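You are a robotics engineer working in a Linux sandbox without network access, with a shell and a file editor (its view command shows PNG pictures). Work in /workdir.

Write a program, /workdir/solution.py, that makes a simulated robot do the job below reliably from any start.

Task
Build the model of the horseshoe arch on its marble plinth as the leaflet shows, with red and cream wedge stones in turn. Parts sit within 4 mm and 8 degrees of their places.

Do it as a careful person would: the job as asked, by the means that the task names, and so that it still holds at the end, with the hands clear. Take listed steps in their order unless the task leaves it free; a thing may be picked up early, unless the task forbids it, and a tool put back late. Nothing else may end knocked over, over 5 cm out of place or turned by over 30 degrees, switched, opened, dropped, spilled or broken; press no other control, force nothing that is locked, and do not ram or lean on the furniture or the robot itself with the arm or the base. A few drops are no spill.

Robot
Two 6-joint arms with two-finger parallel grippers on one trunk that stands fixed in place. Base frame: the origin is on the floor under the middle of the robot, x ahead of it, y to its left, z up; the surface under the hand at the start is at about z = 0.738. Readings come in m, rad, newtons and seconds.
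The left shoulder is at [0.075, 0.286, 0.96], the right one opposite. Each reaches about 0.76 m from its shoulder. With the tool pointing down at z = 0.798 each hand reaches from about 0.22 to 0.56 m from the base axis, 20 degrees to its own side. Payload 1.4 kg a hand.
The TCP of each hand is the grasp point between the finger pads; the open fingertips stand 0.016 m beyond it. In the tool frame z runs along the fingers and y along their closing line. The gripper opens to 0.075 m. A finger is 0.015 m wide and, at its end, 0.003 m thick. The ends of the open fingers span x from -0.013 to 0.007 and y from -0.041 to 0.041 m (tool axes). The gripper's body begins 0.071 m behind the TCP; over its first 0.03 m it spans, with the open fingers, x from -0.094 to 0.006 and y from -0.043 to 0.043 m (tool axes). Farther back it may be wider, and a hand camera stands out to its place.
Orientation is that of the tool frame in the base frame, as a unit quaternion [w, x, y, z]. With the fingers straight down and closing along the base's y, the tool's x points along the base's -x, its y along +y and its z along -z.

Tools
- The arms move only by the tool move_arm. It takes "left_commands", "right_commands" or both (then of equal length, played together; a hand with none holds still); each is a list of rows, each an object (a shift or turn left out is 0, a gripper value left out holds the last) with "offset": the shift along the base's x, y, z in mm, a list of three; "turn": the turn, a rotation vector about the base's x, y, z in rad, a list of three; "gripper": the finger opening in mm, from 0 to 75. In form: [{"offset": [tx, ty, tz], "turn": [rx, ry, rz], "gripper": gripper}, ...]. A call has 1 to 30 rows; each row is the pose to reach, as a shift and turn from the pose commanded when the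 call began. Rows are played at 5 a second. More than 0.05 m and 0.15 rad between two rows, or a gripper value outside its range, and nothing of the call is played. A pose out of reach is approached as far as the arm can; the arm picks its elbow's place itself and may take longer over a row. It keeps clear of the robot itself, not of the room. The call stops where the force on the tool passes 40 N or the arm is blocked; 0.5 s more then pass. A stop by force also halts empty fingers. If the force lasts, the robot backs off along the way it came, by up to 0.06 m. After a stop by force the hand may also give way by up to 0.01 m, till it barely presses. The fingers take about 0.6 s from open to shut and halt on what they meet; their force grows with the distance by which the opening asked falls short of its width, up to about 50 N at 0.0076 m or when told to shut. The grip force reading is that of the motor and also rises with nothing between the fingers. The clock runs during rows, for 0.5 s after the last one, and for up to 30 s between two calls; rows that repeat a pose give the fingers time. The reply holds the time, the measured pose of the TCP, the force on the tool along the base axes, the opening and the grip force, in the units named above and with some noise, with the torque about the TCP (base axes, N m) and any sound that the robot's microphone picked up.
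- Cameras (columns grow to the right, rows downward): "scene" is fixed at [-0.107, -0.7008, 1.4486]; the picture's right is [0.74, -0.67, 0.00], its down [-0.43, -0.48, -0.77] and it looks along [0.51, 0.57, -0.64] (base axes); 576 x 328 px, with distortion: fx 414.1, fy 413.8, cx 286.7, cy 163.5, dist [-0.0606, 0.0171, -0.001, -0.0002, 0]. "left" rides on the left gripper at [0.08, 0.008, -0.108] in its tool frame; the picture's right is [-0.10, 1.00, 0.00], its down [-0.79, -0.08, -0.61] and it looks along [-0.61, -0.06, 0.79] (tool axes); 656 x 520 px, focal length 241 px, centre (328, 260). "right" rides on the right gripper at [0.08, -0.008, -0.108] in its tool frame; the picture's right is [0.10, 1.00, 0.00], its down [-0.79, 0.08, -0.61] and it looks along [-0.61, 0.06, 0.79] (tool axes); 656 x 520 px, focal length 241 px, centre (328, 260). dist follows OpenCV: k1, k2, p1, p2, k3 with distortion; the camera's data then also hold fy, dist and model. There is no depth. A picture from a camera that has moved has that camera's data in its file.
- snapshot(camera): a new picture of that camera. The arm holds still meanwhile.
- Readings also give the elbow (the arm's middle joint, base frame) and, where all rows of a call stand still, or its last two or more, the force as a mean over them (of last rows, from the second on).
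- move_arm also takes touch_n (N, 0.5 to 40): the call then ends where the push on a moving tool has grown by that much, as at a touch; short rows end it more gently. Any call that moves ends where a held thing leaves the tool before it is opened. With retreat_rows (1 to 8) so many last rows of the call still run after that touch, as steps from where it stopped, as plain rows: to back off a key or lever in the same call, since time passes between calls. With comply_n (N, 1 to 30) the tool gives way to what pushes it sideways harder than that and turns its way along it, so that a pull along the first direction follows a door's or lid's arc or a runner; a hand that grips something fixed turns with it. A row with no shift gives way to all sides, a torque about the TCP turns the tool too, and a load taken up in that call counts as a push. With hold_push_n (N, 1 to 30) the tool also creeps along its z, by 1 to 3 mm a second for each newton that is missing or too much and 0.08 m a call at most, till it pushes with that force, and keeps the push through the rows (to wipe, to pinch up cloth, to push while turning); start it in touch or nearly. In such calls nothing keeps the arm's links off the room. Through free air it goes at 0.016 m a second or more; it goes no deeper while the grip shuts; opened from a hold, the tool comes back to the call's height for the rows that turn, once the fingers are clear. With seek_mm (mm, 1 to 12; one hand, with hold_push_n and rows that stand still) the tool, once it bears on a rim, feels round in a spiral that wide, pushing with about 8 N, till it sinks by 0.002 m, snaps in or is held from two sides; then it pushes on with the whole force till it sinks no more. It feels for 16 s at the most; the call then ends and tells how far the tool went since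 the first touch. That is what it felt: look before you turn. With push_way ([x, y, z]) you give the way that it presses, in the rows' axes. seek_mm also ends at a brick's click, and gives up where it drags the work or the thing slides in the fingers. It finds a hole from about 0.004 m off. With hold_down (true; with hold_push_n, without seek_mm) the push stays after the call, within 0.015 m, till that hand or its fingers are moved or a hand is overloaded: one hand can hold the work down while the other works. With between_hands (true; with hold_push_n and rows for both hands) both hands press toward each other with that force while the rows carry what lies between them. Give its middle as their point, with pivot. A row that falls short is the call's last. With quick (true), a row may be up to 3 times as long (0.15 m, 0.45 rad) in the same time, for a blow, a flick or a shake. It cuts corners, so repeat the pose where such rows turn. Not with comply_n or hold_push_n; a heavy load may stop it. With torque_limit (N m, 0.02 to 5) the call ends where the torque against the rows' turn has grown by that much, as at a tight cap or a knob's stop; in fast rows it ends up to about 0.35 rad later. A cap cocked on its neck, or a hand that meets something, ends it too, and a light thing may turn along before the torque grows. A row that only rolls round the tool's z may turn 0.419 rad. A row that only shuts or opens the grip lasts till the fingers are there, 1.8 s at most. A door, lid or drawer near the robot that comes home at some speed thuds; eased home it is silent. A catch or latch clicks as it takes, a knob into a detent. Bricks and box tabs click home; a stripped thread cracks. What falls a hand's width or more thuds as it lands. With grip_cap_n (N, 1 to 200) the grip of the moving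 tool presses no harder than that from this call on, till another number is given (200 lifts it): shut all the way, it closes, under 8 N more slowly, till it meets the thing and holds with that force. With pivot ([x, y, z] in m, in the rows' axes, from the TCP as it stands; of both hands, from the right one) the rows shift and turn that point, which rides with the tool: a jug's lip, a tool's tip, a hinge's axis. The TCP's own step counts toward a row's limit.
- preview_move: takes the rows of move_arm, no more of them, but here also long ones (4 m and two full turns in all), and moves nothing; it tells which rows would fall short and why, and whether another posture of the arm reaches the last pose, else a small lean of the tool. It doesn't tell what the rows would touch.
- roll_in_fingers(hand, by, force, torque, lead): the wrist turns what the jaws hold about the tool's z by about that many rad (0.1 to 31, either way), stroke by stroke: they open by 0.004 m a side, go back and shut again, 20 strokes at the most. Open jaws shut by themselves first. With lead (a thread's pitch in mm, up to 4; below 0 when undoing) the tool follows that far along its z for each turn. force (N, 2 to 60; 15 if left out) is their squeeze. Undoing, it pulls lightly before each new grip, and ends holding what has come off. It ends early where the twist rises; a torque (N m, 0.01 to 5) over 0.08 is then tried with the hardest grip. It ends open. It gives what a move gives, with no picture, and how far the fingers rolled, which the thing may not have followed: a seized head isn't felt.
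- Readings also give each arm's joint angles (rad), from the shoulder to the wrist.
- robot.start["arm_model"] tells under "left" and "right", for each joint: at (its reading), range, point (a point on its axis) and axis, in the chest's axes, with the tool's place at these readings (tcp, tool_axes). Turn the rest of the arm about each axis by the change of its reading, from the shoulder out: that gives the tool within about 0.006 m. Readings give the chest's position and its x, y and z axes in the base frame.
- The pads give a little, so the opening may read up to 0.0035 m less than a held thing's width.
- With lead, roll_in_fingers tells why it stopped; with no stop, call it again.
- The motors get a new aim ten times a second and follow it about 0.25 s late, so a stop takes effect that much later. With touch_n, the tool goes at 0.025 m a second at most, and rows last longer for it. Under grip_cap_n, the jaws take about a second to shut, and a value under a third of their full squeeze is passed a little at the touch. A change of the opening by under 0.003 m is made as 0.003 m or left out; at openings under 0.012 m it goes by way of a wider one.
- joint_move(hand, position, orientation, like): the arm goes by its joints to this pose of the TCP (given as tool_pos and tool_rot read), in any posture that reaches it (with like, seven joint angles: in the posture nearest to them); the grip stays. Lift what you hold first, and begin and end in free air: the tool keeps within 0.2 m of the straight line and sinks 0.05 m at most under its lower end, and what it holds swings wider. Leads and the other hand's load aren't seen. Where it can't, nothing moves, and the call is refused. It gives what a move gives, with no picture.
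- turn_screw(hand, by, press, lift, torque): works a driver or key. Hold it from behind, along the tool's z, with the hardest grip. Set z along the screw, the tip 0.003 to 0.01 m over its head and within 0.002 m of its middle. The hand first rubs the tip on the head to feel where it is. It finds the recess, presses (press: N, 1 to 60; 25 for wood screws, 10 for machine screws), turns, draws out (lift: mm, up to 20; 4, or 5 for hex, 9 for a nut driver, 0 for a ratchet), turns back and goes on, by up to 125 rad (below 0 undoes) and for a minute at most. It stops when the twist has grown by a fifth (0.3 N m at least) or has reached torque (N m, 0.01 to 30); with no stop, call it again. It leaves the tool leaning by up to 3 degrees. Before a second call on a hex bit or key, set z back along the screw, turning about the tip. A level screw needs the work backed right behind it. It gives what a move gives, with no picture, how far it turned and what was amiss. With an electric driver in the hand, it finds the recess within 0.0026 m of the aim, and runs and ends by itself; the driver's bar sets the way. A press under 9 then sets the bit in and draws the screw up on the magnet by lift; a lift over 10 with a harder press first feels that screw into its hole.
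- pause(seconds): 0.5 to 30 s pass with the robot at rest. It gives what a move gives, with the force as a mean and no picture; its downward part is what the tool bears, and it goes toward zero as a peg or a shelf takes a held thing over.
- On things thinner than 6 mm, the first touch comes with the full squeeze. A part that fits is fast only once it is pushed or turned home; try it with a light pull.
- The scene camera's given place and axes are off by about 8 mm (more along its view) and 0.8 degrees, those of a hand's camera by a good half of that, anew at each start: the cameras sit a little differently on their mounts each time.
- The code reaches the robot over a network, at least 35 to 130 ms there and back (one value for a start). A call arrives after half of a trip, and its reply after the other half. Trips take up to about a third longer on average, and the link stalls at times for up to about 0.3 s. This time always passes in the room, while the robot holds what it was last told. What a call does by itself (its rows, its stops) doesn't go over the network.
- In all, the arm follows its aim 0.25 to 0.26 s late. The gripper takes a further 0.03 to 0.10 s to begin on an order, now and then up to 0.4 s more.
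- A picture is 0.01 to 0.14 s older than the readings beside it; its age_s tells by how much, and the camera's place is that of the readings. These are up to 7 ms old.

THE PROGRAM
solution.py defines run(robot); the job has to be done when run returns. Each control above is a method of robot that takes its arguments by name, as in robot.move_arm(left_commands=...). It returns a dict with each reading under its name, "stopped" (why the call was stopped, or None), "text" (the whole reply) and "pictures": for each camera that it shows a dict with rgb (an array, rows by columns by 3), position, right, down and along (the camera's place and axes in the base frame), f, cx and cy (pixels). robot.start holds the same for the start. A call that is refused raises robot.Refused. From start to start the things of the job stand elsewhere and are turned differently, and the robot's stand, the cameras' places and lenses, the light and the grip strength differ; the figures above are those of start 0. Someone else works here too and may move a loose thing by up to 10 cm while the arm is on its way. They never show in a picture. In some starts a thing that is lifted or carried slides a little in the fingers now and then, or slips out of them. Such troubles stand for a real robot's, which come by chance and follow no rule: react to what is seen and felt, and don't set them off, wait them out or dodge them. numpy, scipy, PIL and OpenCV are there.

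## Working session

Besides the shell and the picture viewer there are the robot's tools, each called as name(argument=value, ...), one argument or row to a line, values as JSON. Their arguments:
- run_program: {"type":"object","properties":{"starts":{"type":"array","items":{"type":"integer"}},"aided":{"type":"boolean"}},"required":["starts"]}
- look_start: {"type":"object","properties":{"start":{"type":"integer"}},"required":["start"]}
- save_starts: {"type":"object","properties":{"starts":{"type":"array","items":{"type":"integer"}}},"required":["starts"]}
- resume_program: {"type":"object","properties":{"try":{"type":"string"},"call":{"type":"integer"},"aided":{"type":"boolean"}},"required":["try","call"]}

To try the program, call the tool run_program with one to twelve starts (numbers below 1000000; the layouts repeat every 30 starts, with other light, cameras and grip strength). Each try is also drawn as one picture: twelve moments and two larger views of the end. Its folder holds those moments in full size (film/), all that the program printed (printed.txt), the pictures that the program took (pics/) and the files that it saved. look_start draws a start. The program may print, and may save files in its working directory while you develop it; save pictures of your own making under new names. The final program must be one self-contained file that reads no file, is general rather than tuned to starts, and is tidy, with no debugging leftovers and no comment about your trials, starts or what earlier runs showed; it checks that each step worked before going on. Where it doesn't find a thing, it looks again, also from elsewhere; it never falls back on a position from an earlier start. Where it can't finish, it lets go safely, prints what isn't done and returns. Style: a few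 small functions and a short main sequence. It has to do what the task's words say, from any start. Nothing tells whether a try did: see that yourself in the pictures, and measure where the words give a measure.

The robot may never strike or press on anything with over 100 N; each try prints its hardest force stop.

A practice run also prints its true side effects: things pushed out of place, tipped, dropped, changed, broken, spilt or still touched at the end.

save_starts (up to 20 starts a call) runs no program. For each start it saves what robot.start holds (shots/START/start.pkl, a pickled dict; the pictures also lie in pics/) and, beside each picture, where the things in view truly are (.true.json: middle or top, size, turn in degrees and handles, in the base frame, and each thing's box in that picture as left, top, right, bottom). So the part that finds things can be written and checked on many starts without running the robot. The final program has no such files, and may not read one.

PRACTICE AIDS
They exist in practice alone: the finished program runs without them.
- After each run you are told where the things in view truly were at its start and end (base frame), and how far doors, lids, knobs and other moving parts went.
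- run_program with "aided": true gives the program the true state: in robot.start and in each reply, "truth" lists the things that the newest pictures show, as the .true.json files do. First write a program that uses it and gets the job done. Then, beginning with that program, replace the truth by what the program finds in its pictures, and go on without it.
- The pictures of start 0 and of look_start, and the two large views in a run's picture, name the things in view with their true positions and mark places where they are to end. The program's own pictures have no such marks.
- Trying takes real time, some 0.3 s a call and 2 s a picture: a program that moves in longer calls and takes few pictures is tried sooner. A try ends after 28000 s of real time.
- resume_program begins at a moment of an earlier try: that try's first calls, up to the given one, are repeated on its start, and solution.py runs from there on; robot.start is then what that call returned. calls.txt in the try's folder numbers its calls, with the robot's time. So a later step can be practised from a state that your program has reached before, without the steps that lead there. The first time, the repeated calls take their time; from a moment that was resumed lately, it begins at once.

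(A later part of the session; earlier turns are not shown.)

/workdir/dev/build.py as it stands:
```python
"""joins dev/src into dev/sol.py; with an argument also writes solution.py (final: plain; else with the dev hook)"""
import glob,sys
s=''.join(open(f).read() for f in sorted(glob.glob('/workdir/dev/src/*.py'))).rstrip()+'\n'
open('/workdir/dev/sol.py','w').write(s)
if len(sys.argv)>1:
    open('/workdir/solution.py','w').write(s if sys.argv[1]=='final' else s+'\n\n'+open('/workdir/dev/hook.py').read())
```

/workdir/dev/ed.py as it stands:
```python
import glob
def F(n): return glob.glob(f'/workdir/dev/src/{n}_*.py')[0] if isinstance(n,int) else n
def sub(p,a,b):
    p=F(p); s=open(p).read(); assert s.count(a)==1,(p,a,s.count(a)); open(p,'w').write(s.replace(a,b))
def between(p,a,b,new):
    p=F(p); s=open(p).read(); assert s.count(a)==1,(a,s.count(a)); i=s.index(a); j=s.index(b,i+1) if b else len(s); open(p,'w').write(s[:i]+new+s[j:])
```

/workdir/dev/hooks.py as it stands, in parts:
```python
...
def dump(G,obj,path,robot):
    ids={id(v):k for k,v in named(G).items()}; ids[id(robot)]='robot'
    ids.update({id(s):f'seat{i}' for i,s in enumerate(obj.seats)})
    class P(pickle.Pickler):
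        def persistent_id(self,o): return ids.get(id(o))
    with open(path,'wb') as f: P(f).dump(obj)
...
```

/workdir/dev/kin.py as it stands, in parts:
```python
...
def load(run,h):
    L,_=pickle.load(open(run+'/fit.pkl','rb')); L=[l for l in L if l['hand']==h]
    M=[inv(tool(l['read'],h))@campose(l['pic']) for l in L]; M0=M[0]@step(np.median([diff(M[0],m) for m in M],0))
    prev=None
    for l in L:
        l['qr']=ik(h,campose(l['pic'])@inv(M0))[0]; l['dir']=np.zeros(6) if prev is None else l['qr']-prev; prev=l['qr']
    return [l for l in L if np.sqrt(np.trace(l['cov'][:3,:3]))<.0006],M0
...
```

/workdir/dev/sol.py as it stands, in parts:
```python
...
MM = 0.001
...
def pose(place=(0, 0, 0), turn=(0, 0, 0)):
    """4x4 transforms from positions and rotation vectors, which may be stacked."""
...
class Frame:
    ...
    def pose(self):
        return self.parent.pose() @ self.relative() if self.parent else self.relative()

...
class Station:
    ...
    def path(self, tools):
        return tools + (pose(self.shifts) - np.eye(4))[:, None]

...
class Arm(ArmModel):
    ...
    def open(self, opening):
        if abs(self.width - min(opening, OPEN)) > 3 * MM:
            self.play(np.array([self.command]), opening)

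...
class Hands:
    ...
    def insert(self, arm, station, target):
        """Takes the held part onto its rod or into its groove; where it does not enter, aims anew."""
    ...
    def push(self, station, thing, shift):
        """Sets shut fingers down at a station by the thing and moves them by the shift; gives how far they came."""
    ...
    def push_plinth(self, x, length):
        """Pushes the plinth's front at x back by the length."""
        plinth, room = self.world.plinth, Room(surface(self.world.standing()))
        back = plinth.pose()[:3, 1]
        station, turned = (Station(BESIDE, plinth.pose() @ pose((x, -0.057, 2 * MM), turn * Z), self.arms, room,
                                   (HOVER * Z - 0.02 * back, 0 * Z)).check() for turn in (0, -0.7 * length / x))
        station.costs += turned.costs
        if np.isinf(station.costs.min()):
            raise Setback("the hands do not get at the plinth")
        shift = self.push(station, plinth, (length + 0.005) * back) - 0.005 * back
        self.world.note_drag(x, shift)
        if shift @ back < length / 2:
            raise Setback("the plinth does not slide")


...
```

```bash
cd /workdir/dev; export OMP_NUM_THREADS=1; sed -n 280,418p src/60_acting.py; cat hooks.py; cat t26.py
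```

```text
            if part.amiss():
                raise Setback(f"the {part.kind.name} does not show where it was")
        elif part in self.world.parts and not part.shows():
            self.world.realign(view, part, 10 * ON_TABLE)
            if part.amiss():
                self.world.lose([part], "does not show where it was")
        way_out = [target(shift) for shift in station.shifts[-2::-1]]
        try:
            arm.glide(way_out[-1], settle=0.6)
            self.steer(arm, target, (1.1 if part.kind is FOOT else 1.8) * MM)
            held = inv(arm.pose()) @ target() @ inv(grasp)
            arm.shut()
            if not -5 * MM < arm.width - width < (25 if station.wide else 4) * MM:
                arm.open(opening)
                self.world.lose([part], "was not between the fingers")
            shift, turn = step_to(inv(grasp), held)
            doubt = (3, 1, 3, 150, 50, 150) if station.wide else (0.7, 0.3, 0.7, 12, 7 if part.kind.round else 20, 12)
            plumb = pose(PINCH, np.arctan2(arm.goal[2, 0], arm.goal[2, 2]) * Y)
            part.attach(arm, moved(inv(grasp), shift * (1, 0, 1), turn * Y), doubt, plumb)
            arm.load, part.seat, part.astray, part.picks = part, None, False, part.picks + 1
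            arm.borne = [(6, apply(part.relative(), part.kind.shape.middle), -part.kind.weight * Z)]
            way_out = [moved(arm.goal, shift) for shift in station.shifts[-2::-1]]
        finally:
            for T in way_out:
                arm.glide(T)
        self.look(arm)

    def place(self, station, choice):
        """Brings the held part to a seat or to a stop on the table, and lets go once it is there."""
        arm, grasp, _ = station.hold(choice)
        part, seat, plinth = arm.load, station.owner, self.world.plinth
        part.local = part.local @ inv(grasp @ part.relative())  # the same pose, as the plan sees it

        def target(shift):
            goal = plinth.pose() @ self.target_of(seat, shift) if seat else station.pose
            if seat and not part.kind.near(plinth.pose() @ seat.local, station.pose, 0.008, 0.1):
                raise Setback("the plinth was moved")
            if seat and part.amiss() or not part.kind.near(part.relative(), inv(grasp), 0.005, 0.2):
                raise Setback(f"the {part.kind.name} slid in the fingers")
            return moved(goal, shift) @ inv(part.relative())

        self.travel(arm, target(station.shifts[0]))
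        view = self.look(arm)
        if seat and not self.world.model_shows():
            self.look_for_plinth()
            raise Setback("the model does not show where it was")
        for guide in self.guides(seat) if seat else ():
            if not self.measure(view, guide, guide.seat):
                self.measure(None, guide, guide.seat)
            elif not guide.in_place():
                self.inspect([guide])
                raise Setback(f"the {guide.kind.name} seems to have moved")
        way_out = [target(shift) for shift in station.shifts[-2::-1]]
        try:
            if seat:
                self.unchecked = True
                self.insert(arm, station, target)
            else:
                arm.glide(target(station.shifts[-1]), 0.005, settle=0.5)
            arm.release()
            part.attach(None, station.again.pose, 1.5 * ON_TABLE)
            part.judged_from = np.inf
            if seat:
                self.measure(None, part, seat)
        finally:
            for T in way_out:
                arm.glide(T)
        view = self.look(arm)
        if seat and not (part.kind.round and self.measure(view, part, seat) and part.in_place()):
            self.inspect([part] if part.kind.round else self.arch(), [arm])

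    def insert(self, arm, station, target):
        """Takes the held part onto its rod or into its groove; where it does not enter, aims anew."""
        seat, (aim, home) = station.owner, station.shifts[1:]
        way, deep = unit(aim - home), norm(aim - home) > 0.02
        entered, slack = (aim - 0.013 * way, 3.5 * MM) if deep else (home, seat.slack)
        for attempt, aside in enumerate(np.outer((0, 0, 1, -1, 2, -2, 0), self.world.plinth.pose()[:3, 1] * MM)):
            self.steer(arm, lambda: target(aim + aside), 1.3 * MM)
            wedged = 2.5 * MM * (attempt == 6 and seat.kind in STONES)  # a wedged stone settles once it is free
            if self.advance_to(arm, target, entered + aside, way, slack + wedged):
                if not deep or self.advance_to(arm, target, home, way, seat.slack):
                    return
                depth = step_to(arm.pose(), target(entered))[0] @ way
                if depth > 6 * MM and seat.kind is not TYMPANUM:  # cocked on its rod, it slides on once it is free
                    return arm.glide(target(entered - depth * way))
                break
        raise Setback(f"the {station.kind.name} did not go in")

    def advance_to(self, arm, target, shift, way, slack):
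        """Moves in against the way, gently; gives whether the part got to the shift."""
        stride = 5 * MM if arm.load.kind is TYMPANUM else 1.5 * MM  # a lingering panel would turn the springers
        for beyond in (0, 1 * MM, 2 * MM):
            T = target(shift - beyond * way)
            free = arm.feel_to(T, max(stride, norm(step_to(arm.goal, T)[0]) / 30))
            self.look(arm)
            short = step_to(target(shift) @ pose(PINCH), arm.pose() @ pose(PINCH))[0]
            if short @ way < slack and norm(short) < slack + 3 * MM:
                return True
            if not free or short @ way > 5 * MM and beyond:
                break
        return False

    def carry(self, parts, seats):
        """Does the next pick or place that brings one of the parts to a seat, or else aside."""
        stations, choices = plan_transfer(self.world, self.arms, parts, seats)
        if stations:
            part = stations[0].owner
            held = part.parent in self.arms
            if held and part.picks > 3:  # the plans for this part go round in circles
                stations[1].blame(choices[0])
            try:
                (self.place if held else self.pick)(stations[held], choices[0])
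            except Setback:
                stations[held].blame(choices[0])
                raise
        return bool(stations)

    def set_aside(self, part, depth=3):
        """Moves a part to a free spot, and before it whatever keeps the hand from it."""
        if part.parent in self.arms or self.carry([part], []):
            return self.carry([part], [])
        return depth and not part.seat and self.make_room(part, depth - 1)

    def make_room(self, part, depth=3):
        others = blockers(self.world, self.arms, part)
        arm = min(self.arms, key=lambda arm: norm(arm.socket[:3, 3] - part.middle()))
        lane = part.middle() + np.outer(np.linspace(0, 0.25, 50), unit(arm.socket[:3, 3] - part.middle()))
        self.world.reserved += [lane + 0.03 * Y, lane - 0.03 * Y] * bool(others)
        return any(self.set_aside(other, depth) for other in others)

    def push(self, station, thing, shift):
        """Sets shut fingers down at a station by the thing and moves them by the shift; gives how far they came."""
        choice = station.costs.min(2).argmin()
        arm, grasp, _ = station.hold(choice)
        station.blame(choice)  # should it be needed again, another way is tried
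        planned, beside = thing.pose(), moved(station.pose @ grasp, -thing.middle())
        self.travel(arm, moved(beside, thing.middle() + station.shifts[0]), 1 * MM)
        self.look(arm)
        if thing not in self.world.things() or not thing.kind.near(planned, thing.pose(), 0.008, 0.12):
"""dev only: logging, overlays, checkpoints"""
import os,time,pickle,traceback,json,io,types,sys
import numpy as np, cv2
from numpy.linalg import norm,inv
np.set_printoptions(precision=1,suppress=True,linewidth=200)

def named(G):
    d={k:v for k,v in G.items() if isinstance(v,type) and v.__module__==G['__name__'] or isinstance(v,(G['Kind'],G['Shape']))}
    for k,v in list(d.items()):
        if isinstance(v,G['Kind']): d[k+'.shape']=v.shape
    return d
def dump(G,obj,path,robot):
    ids={id(v):k for k,v in named(G).items()}; ids[id(robot)]='robot'
    ids.update({id(s):f'seat{i}' for i,s in enumerate(obj.seats)})
    class P(pickle.Pickler):
        def persistent_id(self,o): return ids.get(id(o))
    with open(path,'wb') as f: P(f).dump(obj)
def load(G,path,robot=None):
    d=named(G); d['robot']=robot
    d.update({f'seat{i}':s for i,s in enumerate(s for st in G['building_steps']() for s in st)})
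    class U(pickle.Unpickler):
        def persistent_load(self,k): return d[k]
    b=U(open(path,'rb')).load()
    for f in b.world.things()+[x for a in b.arms for x in (a.base,a.camera,a.outline)]:
        if not hasattr(f,'hinge'): f.hinge=G['pose'](f.pivot); f.local=inv(f.hinge)@f.local
    for a in b.arms:
        for k,v in dict(world=b.world,borne=[],unsure=0,failures=[]).items(): a.__dict__.setdefault(k,v)
    for p in b.world.parts: p.__dict__.setdefault('picks',0)
    for a in b.arms: a.__dict__.setdefault('stopped_at',None)
    for k,v in dict(unchecked=False,home=None,drawn_far=False).items(): b.__dict__.setdefault(k,v)
    return b
def short(kind): return kind.name.replace('column ','').split()[0]
def overlay(G,world,view,rgb,scale=2):
    im=cv2.resize(np.ascontiguousarray(rgb[...,::-1]),None,fx=scale,fy=scale,interpolation=cv2.INTER_CUBIC)
    shapes=[(t,t.kind.shape,inv(t.pose())) for t in world.things()]
    hand=[(s,inv(T)) for s,T in view.arm.blinds()]
    for t in world.things():
        px=view.outline(t.kind.shape,t.pose(),hand+[(s,b) for o,s,b in shapes if o is not t],300)[0]
        c=(0,255,0) if (t.match or 0)>G['GOOD_MATCH'] else (0,255,255) if (t.match or 0)>G['FAIR_MATCH'] else (255,0,255)
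        for u,v in (px+.5)*scale-.5: cv2.circle(im,(int(round(u*4)),int(round(v*4))),2,c,-1,cv2.LINE_AA,2)
        if len(px): cv2.putText(im,f"{short(t.kind)[:3]}{int(100*(t.match or 0))}",tuple(int(x) for x in px[px[:,1].argmin()]*scale-(20,6)),0,.4,c)
    return im

class Proxy:
    def __init__(self,robot):
        self.r=robot; self.start=robot.start; self.Refused=robot.Refused; self.n=0; self.pics=0; self.t=robot.start['time']; self.last=None; self.truth={}; self.dropper=None
        self.rec=open('replies.pkl','wb'); pickle.dump(robot.start,self.rec)
    def __getattr__(self,name):
        def call(**kw):
            self.n+=1
            fake=name=='move_arm' and self.dropper and self.dropper(kw)
            r=getattr(self.r,name)(**kw)
            if fake: r=dict(r,stopped='practice: it left the tool')
            self.last=r; self.t=r.get('time',self.t)
            if r.get('pictures'): self.pics+=1
            if r.get('truth'): self.truth=r['truth']
            pickle.dump((self.n,name,kw,{k:({c:{a:b for a,b in p.items() if a!='rgb'} for c,p in v.items()} if k=='pictures' else v) for k,v in r.items()}),self.rec); self.rec.flush()
            return r
        return call

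def install(G):
    B=G['Builder']; real=G['run']; S=types.SimpleNamespace(robot=None,depth=0,t0=time.time(),b=None)
    cfg=json.load(open('/workdir/dev/cfg.json'))
    def log(*a):
        with open('log.txt','a') as f: print(f"{S.robot.n:4d} {S.robot.t:5.0f} {time.process_time():4.0f} "+' '*S.depth,*a,file=f)
    G['log']=log
    def show(a):
        if isinstance(a,G['Station']): return f"St({short(a.kind)} {(a.pose[:3,3]*1e3).round()}{' wide' if a.wide else ''})"
        if isinstance(a,G['Thing']): return f"{short(a.kind)}{(a.middle()[:2]*1e3).round()}"
        if isinstance(a,G['Seat']): return f"seat{S.b.seats.index(a)}"
        if isinstance(a,G['ArmModel']): return a.hand
        if isinstance(a,np.ndarray) and a.size>16 or isinstance(a,list) and len(a)>6: return '.'
        if isinstance(a,np.ndarray): return str(((a[:3,3] if a.ndim==2 else a)*1e3).round())
        if isinstance(a,(list,tuple)): return '['+' '.join(map(show,a))+']'
        if isinstance(a,(float,np.floating)): return f'{a:.4g}'
        if isinstance(a,(int,str,bool,np.integer,np.bool_,type(None))): return str(a)
        return '.'
    def trace(owner,name,extra=None):
        f=owner[name] if isinstance(owner,dict) else getattr(owner,name,None)
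        if f is None: return
        def g(*a,**k):
            log(name,*[show(x) for x in a if show(x)!='.'],extra(*a) if extra else ''); S.depth+=1
            try:
                r=f(*a,**k)
                if r is not None and show(r)!='.': log('->',show(r))
                return r
            except G['Setback'] as e:
                if not getattr(e,'logged',0): log('!! SETBACK',e); e.logged=1
                raise
            finally: S.depth-=1
        if isinstance(owner,dict): owner[name]=g
        else: setattr(owner,name,g)
    def grasp(b,st,ch,*_):
        arm,g,w=st.hold(ch); T=st.pose@g
        return f"{arm.hand} tilt {np.degrees(np.arccos(-T[2,2])):.0f} grip {G['apply'](g,G['PINCH'])*1e3} w{w*1e3:.0f} cost {st.costs.min(2).ravel()[ch]:.1f} q {np.degrees(arm.joints_for(T)).round()}"
    for n in cfg.get('trace',[]): trace(B,n,grasp if n in('pick','place') else None)
    for n in ('plan_transfer','plan_stand','blockers'): trace(G,n)
    for n in ('forget','find_plinth'): trace(G['World'],n)
    look=B.look
    def look2(self,arm,*a,**k):
        v=look(self,arm,*a,**k); w=self.world; sh,tu=G['step_to'](arm.goal,arm.pose())
        near=sorted([t for t in w.parts if t.match is not None],key=lambda t:norm(t.middle()-arm.pose()[:3,3]))[:2]
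        low=[t for t in w.things() if t.match is not None and t.match<G['FAIR_MATCH'] and t.share>.5]
        f=lambda t:f"{short(t.kind)[:3]} {t.match:.2f}/{t.share:.1f}"
        log(f"pic{S.robot.pics} {arm.hand[0]} off {sh*1e3} {(tu*1e3).round()} w{arm.width*1e3:.1f} n{len(w.parts)}",*[f(t) for t in ([w.plinth] if w.plinth and w.plinth.match else [])+near],'LOW' if low else '',*[show(t) for t in low],
            f"load {w.belief.mean[arm.load.slot]*1e3}" if arm.load else '')
        if cfg.get('overlay',1):
            os.makedirs('ov',exist_ok=True); cv2.imwrite(f'ov/{S.robot.pics:03d}.jpg',overlay(G,w,v,S.robot.last['pictures'][arm.hand]['rgb']),[1,88])
        return v
    B.look=look2
    insp=B.inspect
    def insp2(self,parts,*a):
        insp(self,parts,*a)
        log('  arch',*[f"s{self.seats.index(p.seat)}{((p.relative()-p.seat.local)[:3,3]*1e3)}{np.degrees(p.kind.offset(p.relative(),p.seat.local)[1]):.0f}m{100*(p.match or 0):.0f}".replace(' ',',').replace(',,',',').replace('[,','[') for p in parts])
    B.inspect=insp2
    adv=B.advance
    def adv2(self):
        S.b=self; os.makedirs('state',exist_ok=True); dump(G,self,f'state/{S.robot.n}.pkl',S.robot); log('== advance')
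        done=sum(p.seat is not None for p in self.world.parts)
        if done>=cfg.get('stop_after',99) or os.path.exists('/workdir/STOP') or os.path.exists('STOP') or S.robot.t>cfg.get('max_time',6000): raise KeyboardInterrupt
        return adv(self)
    B.advance=adv2
    init=B.__init__
    def init2(self,robot):
        if cfg.get('states') and robot.start['time']>0:
            def miss(s):
                f=open(f'/workdir/runs/{s[0]}/replies.pkl','rb'); pickle.load(f); q={}
                while True:
                    n,_,_,r=pickle.load(f); q.update(r)
                    if n==s[1]: return abs(q['time']-robot.start['time'])*.001+sum(norm(np.subtract(q[k],robot.start[k])) for k in ('left_tool_pos','right_tool_pos'))
            cfg['state']='/workdir/runs/%s/state/%d.pkl'%tuple(min(cfg['states'],key=miss))
        if cfg.get('state') and robot.start['time']>0:
            self.__dict__.update(load(G,cfg['state'],robot).__dict__); robot.n=int(os.path.basename(cfg['state'])[:-4])
            for a in self.arms: a.__dict__.setdefault('failures',[])
            self.__dict__.setdefault('pushes',0); self.__dict__.setdefault('next_stand',None)
            if cfg.get('more'): cfg['stop_after']=cfg['more']+sum(p.seat is not None for p in self.world.parts); cfg['max_time']=robot.start['time']+cfg.get('span',500)
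            if cfg.get('patch'): exec(cfg['patch'],G,{'self':self})
        else:
            init(self,robot)
            if cfg.get('patch'): exec(cfg['patch'],G,{'self':self})
        S.b=self
    B.__init__=init2
    def run(robot):
        S.robot=Proxy(robot); cv2.setNumThreads(1)
        if cfg.get('drop'):
            rng=np.random.default_rng(int(abs(robot.start['left_tool_pos'][0])*1e6)+cfg.get('seed',0)); D=dict(part=None,rows=None,done=set())
            def dropper(kw):
                arm=next((a for a in S.b.arms if a.load),None)
                if not arm: D['part']=None; return
                if arm.load is not D['part']:
                    k=short(arm.load.kind); D['part']=arm.load; D['rows']=int(rng.integers(3,35)) if rng.random()<cfg['drop'].get(k,0) and k not in D['done'] else None
                rows=kw.get(arm.hand+'_commands')
                if D['rows'] is None or not rows: return
                if len(rows)<=D['rows']: D['rows']-=len(rows); return
                i=D['rows']; D['rows']=None; rows=(rows+[rows[-1]]*2)[:i+2]
                kw[arm.hand+'_commands']=rows[:i]+[dict(r,gripper=arm.width*1e3+8) for r in rows[i:]]+[rows[-1]]*2
                if arm.load.kind not in G['STONES']: D['done'].add(short(arm.load.kind))
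                log('DEV DROP'); return True
            S.robot.dropper=dropper
        said=[]; G['print']=lambda *a:(said.append(' '.join(map(str,a))),log('PRINT',*a))
        try: real(S.robot)
        except KeyboardInterrupt: said.append('stopped by dev')
        except Exception: log(traceback.format_exc()); said.append(traceback.format_exc()[-500:])
        for i,s in enumerate(S.b.seats):
            p=S.b.part_in(s)
            if p: log('END seat',i,short(p.kind),(G['apply'](p.relative(),p.kind.shape.middle)-G['apply'](s.local,p.kind.shape.middle))*1e3,np.degrees(p.kind.offset(p.relative(),s.local)[1]).round(1))
        print(f"{len(said)-1} setbacks; calls {S.robot.n} pics {S.robot.pics} cpu {time.process_time():.0f} MB {__import__('resource').getrusage(0).ru_maxrss>>10} real {time.time()-S.t0:.0f};",said[-1] if said else '')
    return run
from st import *
b=state('051_start25'); w=b.world; room=Room(surface(w.standing())); T=w.plinth.pose(); back=T[:3,1]
for x in (0.112,-0.112):
  for y in (-0.057,-0.06,-0.064):
    for z in (2,5):
      ss=[Station(BESIDE,T@pose((x,y,z*MM),t*Z),b.arms,room,(HOVER*Z-0.02*back,0*Z)).check() for t in (0,-0.7*0.045/x)]
      c=ss[0].costs+ss[1].costs; o=''
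      if np.isfinite(c.min()):
        ss[0].costs=c; arm,g,_=ss[0].hold(c.min(2).argmin()); H=inv(T)@ss[0].pose@g; o=(arm.hand,H[:3,2],H[:3,0],np.degrees(arm.joints_for(T@H)).round())
      print(x,y,z,'%.1f %.1f'%(ss[1].costs.min(),c.min()),o)
```

```bash
cd /workdir; ls runs | tail -30; ls runs/051_start25/state | sort -n | tail -5; tail -5 runs/051_start25/calls.txt; ls runs/051_start1029/state | sort -n | tail -4; tail -8 runs/051_start25/log.txt
```

```text
042_start240
042_start241
042_start242
047_start1003
047_start1009
047_start1028
047_start1029
047_start1031
047_start1044
047_start1056
047_start1068
047_start1071
047_start1073
047_start25
047_start65
048_start1003
048_start1056
048_start65
049_start1003
049_start65
050_start1003
050_start1056
050_start65
051_start1003
051_start1009
051_start1029
051_start1044
051_start1056
051_start25
051_start65
731.pkl
739.pkl
747.pkl
755.pkl
770.pkl
783 1575.8 s snapshot
784 1577.7 s move_arm
785 1577.8 s snapshot
786 1579.6 s move_arm
787 1579.7 s snapshot
669.pkl
676.pkl
684.pkl
700.pkl
 787  1580  202  END seat 10 red [-0.4 -1.2  0.2] 1.2
 787  1580  202  END seat 11 cream [-0.4 -1.1 -0.3] 0.1
 787  1580  202  END seat 12 cream [ 0.1 -0.5 -0.3] 0.6
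 787  1580  202  END seat 13 red [-0.4 -1.2 -0.6] 0.4
 787  1580  202  END seat 14 red [ 0.3 -0.9 -0.7] 0.2
 787  1580  202  END seat 15 cream [ 0.  -0.8 -0.6] 0.2
 787  1580  202  END seat 16 cream [ 0.4 -0.4 -1.5] 1.6
 787  1580  202  END seat 17 red [-0.3 -1.7 -0.4] 1.0
```

```bash
cd /workdir/dev; export OMP_NUM_THREADS=1; cat > /tmp/e.py <<'E'
import sys; sys.path.insert(0,'/workdir/dev')
from ed import *
sub(60,"pose((x, -0.057, 2 * MM), turn * Z)","pose((x, -0.062, 2 * MM), turn * Z)")
sub(60,"shift = self.push(station, plinth, (length + 0.005) * back) - 0.005 * back","shift = self.push(station, plinth, (length + 0.008) * back) - 0.008 * back")
E
python /tmp/e.py; python - <<'E'
import json
c=json.load(open('cfg0.json')); c['states']=[['051_start25',770],['051_start1029',700]]
json.dump(c,open('cfg.json','w'))
E
python build.py x; python t26.py; grep -n "BESIDE" src/*.py; cat src/20_parts.py
```

```text
0.112 -0.057 2 inf inf 
0.112 -0.057 5 inf inf 
0.112 -0.06 2 2.3 5.3 ('right', array([-0.6,  0.2, -0.7]), array([ 0.7, -0.2, -0.7]), array([ 31.,  34., 120.,  -8.,  65., -35.]))
0.112 -0.06 5 2.2 5.0 ('right', array([-0.6,  0.2, -0.7]), array([ 0.7, -0.2, -0.7]), array([ 31.,  34., 120.,  -7.,  65., -35.]))
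0.112 -0.064 2 1.8 3.6 ('right', array([-0.6,  0.2, -0.7]), array([ 0.7, -0.2, -0.7]), array([ 31.,  34., 121.,  -8.,  66., -35.]))
0.112 -0.064 5 1.8 3.6 ('right', array([-0.6,  0.2, -0.7]), array([ 0.7, -0.2, -0.7]), array([ 31.,  33., 121.,  -8.,  66., -35.]))
-0.112 -0.057 2 inf inf 
-0.112 -0.057 5 inf inf 
-0.112 -0.06 2 2.3 5.3 ('left', array([ 0.7,  0.2, -0.7]), array([-0.6, -0.2, -0.7]), array([  2.,  33., 123.,  12.,  43., -69.]))
-0.112 -0.06 5 2.2 5.1 ('left', array([ 0.6, -0. , -0.8]), array([ 0.8, -0. ,  0.6]), array([ -5.,  46., 107.,  35.,  53.,  82.]))
-0.112 -0.064 2 1.8 3.7 ('left', array([ 0.6,  0.2, -0.7]), array([-0.7, -0.2, -0.7]), array([  4.,  32., 122.,  15.,  49., -67.]))
-0.112 -0.064 5 1.7 3.6 ('left', array([ 0.5, -0. , -0.9]), array([ 0.9, -0. ,  0.5]), array([ -3.,  43., 109.,  34.,  59.,  84.]))
src/20_parts.py:120:BESIDE = Kind("floor beside a part", RED.shape, likes=spins(Z, 24), grips=[((0, 0, 11), Y, 0, 0)])
src/50_planning.py:296:        holds = [(BESIDE, under + (((body - under) @ way).min() - 0.013) * way)]
src/60_acting.py:423:            arm.glide(moved(arm.goal, -0.008 * unit(shift) * (station.kind is BESIDE)))
src/60_acting.py:504:        station, turned = (Station(BESIDE, plinth.pose() @ pose((x, -0.062, 2 * MM), turn * Z), self.arms, room,
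# ---------------------------------------------------------------- the kit

ROD_X, ROD_TOP, PLINTH_TOP = 72, 160, 22
ARCH_CENTRE, STONE_RADIUS = 27.5, 74.1  # above the tympanum's foot; of a wedge's middle
PINCH = np.array([-0.5, 0, 11]) * MM  # the point of the tool frame that is put on a part's grip
POINTING_DOWN = pose(turn=np.pi * Y)


class Kind:
    """A kind of thing: its shape and colour, how it can lie and how it can be held.

    weight: in newtons
    likes:  turns that leave it looking the same
    downs:  its directions that can point down on the table, the usual one first
    steady: in how many of these it can be set down
    grips:  (point between the pads, closing direction, width, cost); those that cost
            2 or more only serve to bring it to a better place on the table
    """

    def __init__(self, name, shape, colour="pale", likes=spins(Z, 1), downs=(-Z,), steady=1, grips=(), weight=0):
        self.name, self.shape, self.colour, self.likes, self.weight = name, shape, colour, likes, weight
        self.round, self.steady = len(likes) > 2, steady
        self.clearness = {"teal": 0.75, "black": 0.9}.get(colour, 1)  # dark things show fewer edges
        self.rests = [self.resting(unit(np.array(down, float))) for down in downs]
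        grasps = [(pose(np.multiply(point, MM), turn_onto(Y, closing)) @ lean @ POINTING_DOWN
                   @ flip @ pose(-PINCH), width * MM, cost)
                  for point, closing, width, cost in grips
                  for lean, flip in product(spins(Y, 60), spins(Z, 1 if len(likes) > 1 else 2))]
        self.grasps, self.widths, self.costs = (np.array([g[i] for g in grasps]) for i in range(3))
        self.margins = np.ones(len(grasps))

    def offset(self, A, B):
        """The distance and the angle between two poses of it, as far as they can be told apart."""
        angle = (norm(turn_onto(A[:3, 2], B[:3, 2])) if self.round
                 else norm(step_to(A @ self.likes, B)[1], axis=1).min())
        return norm(apply(A, self.shape.middle) - apply(B, self.shape.middle)), angle

    def near(self, A, B, distance, angle):
        return np.all(np.less(self.offset(A, B), (distance, angle)))

    def held_by(self, grasp, width):
        """This kind with one more grasp: the one by which a hand holds it now, which needs less margin."""
        closing = np.abs(self.grasps[self.costs < 2, :3, 1] @ grasp[:3, 1]).max()
        kind = copy(self)
        kind.grasps, kind.widths = np.r_[self.grasps, [grasp]], np.r_[self.widths, width]
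        kind.costs = np.r_[self.costs, 1.5 if self.round or closing > 0.985 else 3]
        kind.margins = np.r_[self.margins, 0.5]
        return kind

    def lies_flat(self, T):
        return any(((T @ self.likes)[:, 2, :3] @ rest[2, :3]).max() > 0.9999 for rest in self.rests)

    def resting(self, down):
        """The pose in which it lies on the table over the origin with that direction down."""
        T = pose(turn=turn_onto(down, -Z))
        x, y, _ = apply(T, self.shape.middle)
        return moved(T, [-x, -y, TABLE - apply(T, self.shape.corners)[:, 2].min()])


def bore(height):
    rims = lathe([(3.3, 0), (3.3, height)], sides=16)
    return [line_on(np.r_[rim, rim[:1]], normal) for rim, normal in zip(rims, (-Z, Z))]


def turned_part(name, profile, width, heights, downs, steady, weight):
    grips = [((0, 0, z), Y, width, 0.1 * i) for i, z in enumerate(heights)]
    grips += [((share * width, 0, z), Y, width, cost)
              for share, z, cost in ((-0.13, heights[-1], 1), (0.26, 4, 3))]
    shape = Shape([lathe(profile)], bore(profile[-1][1]))
    return Kind(name, shape, likes=spins(Z, 24), downs=downs, steady=steady, grips=grips, weight=weight)


def springer():
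    side = np.array([(23, 0), (23, 36), (-16.4, 36), (-16.9, 29), (-18.3, 22), (-20.7, 15),
                     (-24, 8), (-32, 8), (-32, 0)])
    pieces = [prism(side[i], -15, 15) for i in ([0, 1, 2, 4], [0, 4, 6], [0, 6, 7, 8])]
    grips = [((1, 0, 20), Y, 30, 0), ((2, 0, 28), Y, 30, 0.3), ((3, 0, 31), X, 40.5, 1.5),
             ((-12, 0, 28), Y, 30, 2), ((18, 0, 28), Y, 30, 2)]
    return Kind("springer block", Shape([prism(side, -15, 15)], bore(36), pieces),
                downs=(-Z, X, Z, Y, -Y, (-28, 0, 15.6)), steady=5, grips=grips, weight=1.05)


def tympanum():
    def disc(radius):
        low = np.arcsin(ARCH_CENTRE / radius)
        a = np.linspace(-low, np.pi + low, 40)
        return np.c_[radius * np.cos(a), ARCH_CENTRE + radius * np.sin(a)]

    bodies = [prism(disc(61.4), -18.45, -15.9), prism(disc(55), -15.9, 15.9),
              prism(disc(61.4), 15.9, 18.45)]
    borders = [line_on(ring, face) for ring, face in zip(prism(disc(56.7), -18.45, 18.45), (-Y, Y))]
    grips = [((0, 0, 58), Y, 36.9, 0), ((0, 0, 70), Y, 36.9, 0.4), ((-20, 0, 68), Y, 36.9, 2)]
    return Kind("tympanum panel", Shape(bodies, borders), "teal", spins(Z, 2), (-Z, Y), grips=grips, weight=1.87)


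def wedge(name, colour):
    side = [(-9.4, -19.45), (9.4, -19.45), (16.3, 19.45), (-16.3, 19.45)]
    grips = [((0, 0, 4), Y, 30, 0), ((0, 0, 9), Y, 30, 0.2), ((0, 0, 13), Y, 30, 0.8), ((0, 0, 13), X, 32, 3)]
    for s in (1, -1):
        grips += [((5 * s, 0, 11), Y, 30, 0.5), ((3.5 * s, 0, 14), Y, 30, 0.9), ((8 * s, 0, 14), Y, 30, 1),
                  ((3 * s, 6, 0), Z, 38.9, 2), ((3 * s, 6, 0), -Z, 38.9, 2)]
    return Kind(name, Shape([prism(side, -15, 15)]), colour, spins(Z, 2),
                ((38.9, 0, -6.9), -Z, Y, Z), steady=4, grips=grips, weight=0.68)


FOOT = turned_part("column foot", [(19.6, 0), (19.6, 7.6), (14.5, 16)], 38.5, (7.5, 8.7, 9.8), (-Z, Z, X), 3, 0.46)
SHAFT = turned_part("column shaft", [(11.8, 0), (11.8, 70)], 24, (53, 60), (-Z, X), 2, 0.8)
CAPITAL = turned_part("column capital", [(13.8, 0), (20.75, 12.7), (20.75, 24)], 41, (15, 18),
                      (-Z, Z, X, (12.7, 0, -6.95)), 3, 0.65)
SPRINGER, TYMPANUM = springer(), tympanum()
RED, CREAM = wedge("red wedge stone", "red"), wedge("cream wedge stone", "pale")
STONES = (RED, CREAM)
STOCK = {TYMPANUM: 1, FOOT: 2, SHAFT: 2, CAPITAL: 2, SPRINGER: 2, RED: 5, CREAM: 4}
PLINTH = Kind("marble plinth", colour="black", likes=spins(Z, 2), shape=Shape(
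    [box((-129.7, 129.7), (-49.3, 49.3), (0, 21))]  # the bevel makes it look lower than it is
    + [lathe([(3, 21), (3, ROD_TOP - 4), (1, ROD_TOP)], x, 16) for x in (ROD_X, -ROD_X)]))
ROD = Kind("rod", PLINTH.shape, likes=spins(Z, 24),
           grips=[((0, 0, z), Y, 16, z / 40) for z in (35, 45, 55, 65, 75, 88)])
OUTER_FACE = Kind("outer face of a stone", RED.shape, likes=spins(Z, 2), grips=[((0, 0, 26), Y, 0, 0)])
BESIDE = Kind("floor beside a part", RED.shape, likes=spins(Z, 24), grips=[((0, 0, 11), Y, 0, 0)])
BROW = Kind("far top edge of a part", RED.shape, likes=spins(Z, 48),  # a hand on its side reaches farthest
            grips=[((0, 0, 9), (0, np.cos(roll), np.sin(roll)), 0, 0) for roll in (0.95, -0.95, 1.1, -1.1)])
LEAFLET = Kind("leaflet", Shape(
    [], [line_on(np.array([(-97, -210.4, 5), (-97, 210.4, 5), (53.7, 210.4, 265.6),
                           (53.7, -210.4, 265.6), (-97, -210.4, 5)]) * MM, (-0.75 ** 0.5, 0, 0.5))],
    [prism([(-97, 0), (-97, 5), (53.7, 265.6), (97, 0)], -210.4, 210.4)], spacing=8 * MM))


class Seat:
    """A part's place in the plinth's frame, and the ways to bring it there.

    ways:   the part's shifts from the seat on arrival, while aiming and at release, and a cost
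    doubts: how far it may shift and turn along its own axes once it is let go, and if it is knocked
    slack:  how far short of the release it may stop and still end up in its place
    low:    whether it is a stone's seat that can be reached by a level push
    """

    def __init__(self, kind, place, turn, ways, doubts, slack, low=False):
        self.kind, self.local = kind, pose(np.multiply(place, MM), turn)
        self.ways = [(np.array(shifts) * MM, cost) for shifts, cost in ways]
        self.doubts, self.slack, self.low = np.array(doubts), slack * MM, low

    def rests_on(self, other):
        (x, _, z), (other_x, _, other_z) = self.local[:3, 3], other.local[:3, 3]
        return z > other_z and x * other_x >= 0


def rod_seat(kind, side, z):
    above = (ROD_TOP + 5 - z) * Z
    gaps = (2, 20, 35, 48, 60) if kind is FOOT else (1,)  # the rod may bar the palm
    ways = [([above + 12 * Z, above, gap * Z], 0.03 * gap) for gap in gaps]
    doubts = np.multiply([(0.2, 0.2, 0.3, 3, 3, 20), (0.3, 0.3, 2, 5, 5, 200), (0.3, 0.3, 8, 5, 5, 700)],
                         (1, 1, 1, 1, 1, not kind.round))
    return Seat(kind, (side * ROD_X, 0, z), (side < 0) * np.pi * Z, ways, doubts, 4 if kind.round else 2.5)


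def stone_seat(kind, lean, centre):
    out = np.array([np.sin(lean), 0, np.cos(lean)])
    up = np.sign(lean) * np.cross(out, Y)
    steep, level = abs(lean) < 0.5, abs(lean) > 1.2
    gap, slack = (3, 2) if steep else (-1, 2.3) if level else (0.3, 1.3)  # a steep stone slides home by itself
    last = [11 * out + 3 * up, gap * out + 0.8 * up]
    ways = [([14 * out + rise * Z, *last], cost) for rise, cost in ((30 if steep else 16, 0), (8, 1))]
    doubts = [(0.7, 0.5, 1.5, 25, 8, 5), (2, 1, 6, 150, 20, 10), (2, 7, 8, 350, 20, 20)]
    return Seat(kind, centre * Z + STONE_RADIUS * out, lean * Y, ways, doubts, slack, abs(lean) > 0.9)


def building_steps():
    """The seats in the leaflet's order; those of one step may be filled in any order."""
    steps, z = [], PLINTH_TOP
    for kind, height in ((FOOT, 16), (SHAFT, 70), (CAPITAL, 24), (SPRINGER, 8)):
        steps.append([rod_seat(kind, side, z) for side in (1, -1)])
        z += height
    doubts = [(0.6, 0.6, 0.4, 4, 4, 12), (1.5, 2.5, 1.5, 12, 12, 35)]
    steps.append([Seat(TYMPANUM, z * Z, 0 * Z, [([44 * Z, 33 * Z, 0 * Z], 0)], doubts, 2.5)])
    for i, kind in enumerate((RED, CREAM, RED, CREAM, RED)):
        steps.append([stone_seat(kind, np.radians(lean), z + ARCH_CENTRE)
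                      for lean in sorted({80 - 20 * i, 20 * i - 80}, reverse=True)])
    return steps


# ---------------------------------------------------------------- the robot's build

SIDES = {"left": 1, "right": -1}
LOWEST = np.array([-2.583, -1.535, 0.35, -1.535, 0.035, -2.059])
HIGHEST = np.array([3.019, 2.059, 3.054, 1.535, 3.106, 2.059])
SHOULDER, UPPER_ARM, FOREARM, CROOK, WRIST = 0.02, 0.264, 0.25224, 0.24018, 0.074
TCP = np.array([0.044, 0, 0.1663])
WEIGHTS = [(1, (0, 0, 0.13), -13.7 * Z), (2, (-0.05, 0, 0.12), -9.3 * Z), (3, (-0.03, 0, 0.06), -4.4 * Z),
           (4, (0, 0, 0.035), -3.9 * Z), (5, (0, 0, 0.08), -5.9 * Z)]  # link, where its weight acts, and N
GIVE = np.array([0, 0.55, 0.55, 6, 6, 0]) * 1e-3  # rad per N m that the motors do not see
STIFFNESS = np.array([80, 80, 80, 10, 10, 10])  # N m per rad that a motor trails its command
OPEN = 75 * MM
FINGER_SIDE = np.array([(5.5, 16, 3.5), (-6, 16, 3.5), (-18, 3, 4), (-35, -15, 6), (-51, -28, 8),
                        (-95, -51, 10), (-95, -70, 20), (5.5, -70, 26), (5.5, -46, 25)])  # x, z, thick
FINGERS = {s: Shape([prism(FINGER_SIDE[:, :2], 0, s * FINGER_SIDE[:, 2])], spacing=0.02)
           for s in (1, -1)}
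PALM = Shape([box((-94, 12), (-65, 65), (-200, -66))], spacing=0.02)
FINGER_OUTLINE = np.array([(4, 59.8, -42.1), (4, 46.1, -9.4), (5, 40.6, 16.5), (5, 37.8, 15.6),
                           (-6, 37.9, 16.5), (-18, 38, 3.7), (-48, 40.4, -26.5)]) * MM
OPEN_HAND = Kind("open hand", Shape(
    [], [line_on(FINGER_OUTLINE * (1, s, 1), X) for s in (1, -1)], PALM.pieces[:1], 2 * MM))


def link_poses(side, q):
    """The poses of the six links and of the tool, seen from the arm's base."""
    places = [(0, 0, 0), SHOULDER * X, UPPER_ARM * Z, (-0.06, 0, 0.245), WRIST * Z, (0, 0, 0), TCP]
    angles = (q - np.pi / 2 * np.eye(6)[4]) @ np.eye(6, 7)
    links = pose(places, joint_axes(side) * angles[..., None])
    for i in range(1, 7):
        links[..., i, :, :] = links[..., i - 1, :, :] @ links[..., i, :, :]
    return links


def joint_axes(side):
    return np.array([-side * Z, Y, Y, Y, -side * X, -side * Z, 0 * Z])


def solve_joints(side, T):
    """Joint angles for tool poses seen from the arm's base; out of reach the elbow is all but straight."""
    x, z = T[..., :3, 0], T[..., :3, 2]
    wrist = T[..., :3, 3] - T[..., :3, :3] @ TCP
    heading = np.arctan2(wrist[..., 1], wrist[..., 0])
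    c, s = np.cos(heading), np.sin(heading)
    pitch = np.arctan2(z[..., 0] * c + z[..., 1] * s, z[..., 2]) % (2 * np.pi)
    swing = np.arcsin(np.clip(z[..., 1] * c - z[..., 0] * s, -1, 1))
    out = np.hypot(wrist[..., 0], wrist[..., 1]) - SHOULDER - WRIST * np.sin(pitch)
    up = wrist[..., 2] - WRIST * np.cos(pitch)
    cosine = (out ** 2 + up ** 2 - UPPER_ARM ** 2 - FOREARM ** 2) / (2 * UPPER_ARM * FOREARM)
    elbow = np.arccos(np.clip(cosine, -1, np.cos(0.06)))
    lift = np.arctan2(out, up) - np.arctan2(FOREARM * np.sin(elbow), UPPER_ARM + FOREARM * np.cos(elbow))
    unrolled = np.stack([np.cos(pitch) * c, np.cos(pitch) * s, -np.sin(pitch)], -1)
    roll = np.arctan2((np.cross(unrolled, x) * z).sum(-1), (unrolled * x).sum(-1))
    return np.stack([-side * heading, lift, elbow + CROOK, pitch - lift - elbow - CROOK,
                     np.pi / 2 + side * swing, -side * roll], -1)


def stretch(q):
    """From 0 to 1, how near the arm is to being straight, where its readings err in other ways."""
    return np.clip((0.8 - q[..., 2]) / 0.35, 0, 1)


def joint_torques(side, q, forces):
    links = link_poses(side, q)
    axes = np.einsum("ijk,ik->ij", links[:6, :3, :3], joint_axes(side)[:6])
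    return sum((np.cross(apply(links[i], centre) - links[:6, :3, 3], force) * axes).sum(1) * (np.arange(6) <= i)
               for i, centre, force in forces)


def sag(side, q):
    """How far the arm's weight bends each joint beyond its reading."""
    torque = joint_torques(side, q, WEIGHTS)
    return torque * GIVE + 0.002 * np.tanh(torque / 0.05)
```

resume_program(
  try="051_start25",
  call=770,
  aided=true,
)

```text
start 25: the program ran to its end; ended at 1737 s after 92 calls; force stops 0; side effects: none; picture: runs/052_start25/film.png
truly, at the start (base frame, m): marble plinth middle [0.588, 0.063, 0.829], turned -92.0 degrees; column foot middle [0.644, 0.558, 0.757], turned 123.0 degrees; column shaft middle [0.503, 0.184, 0.784], turned 7.0 degrees; column capital middle [0.468, 0.248, 0.761], turned -1.0 degrees; springer block middle [0.69, 0.222, 0.767], turned -152.0 degrees; column foot middle [0.649, -0.333, 0.757], turned 179.0 degrees; column shaft middle [0.448, -0.262, 0.784], turned -156.0 degrees; column capital middle [0.557, -0.203, 0.761], turned 86.0 degrees; springer block middle [0.684, -0.067, 0.767], turned -167.0 degrees; tympanum panel middle [0.635, 0.409, 0.793], turned 159.0 degrees; red wedge stone middle [0.536, 0.329, 0.762], turned -90.0 degrees; cream wedge stone middle [0.577, -0.123, 0.762], turned -69.0 degrees; red wedge stone middle [0.7, 0.295, 0.762], turned -85.0 degrees; cream wedge stone middle [0.489, -0.099, 0.762], turned -70.0 degrees; red wedge stone middle [0.493, 0.036, 0.762], turned -82.0 degrees; cream wedge stone middle [0.559, 0.235, 0.762], turned -103.0 degrees
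truly, at the end (base frame, m): marble plinth middle [0.568, 0.066, 0.829], turned -93.0 degrees; column foot middle [0.572, 0.139, 0.779], turned 75.0 degrees; column shaft middle [0.572, 0.139, 0.822], turned 2.0 degrees; column capital middle [0.572, 0.138, 0.869], turned -4.0 degrees; springer block middle [0.572, 0.134, 0.899], turned 86.0 degrees; column foot middle [0.564, -0.006, 0.779], turned -151.0 degrees; column shaft middle [0.564, -0.006, 0.822], turned -116.0 degrees; column capital middle [0.564, -0.005, 0.869], turned 112.0 degrees; springer block middle [0.564, -0.001, 0.899], turned -87.0 degrees; tympanum panel middle [0.567, 0.067, 0.933], turned 86.0 degrees; red wedge stone middle [0.576, 0.146, 0.93], turned -102.0 degrees; cream wedge stone middle [0.565, 0.037, 0.984], turned 89.0 degrees; red wedge stone middle [0.563, 0.016, 0.97], turned 89.0 degrees; cream wedge stone middle [0.569, 0.095, 0.985], turned 83.0 degrees; red wedge stone middle [0.571, 0.117, 0.971], turned 81.0 degrees; cream wedge stone middle [0.561, 0.0, 0.95], turned 94.0 degrees
3 setbacks; calls 862 pics 19 cpu 17 MB 168 real 1660; Not in place: red wedge stone, cream wedge stone, cream wedge stone, red wedge stone, red wedge stone, cream wedge stone, cream wedge stone
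```

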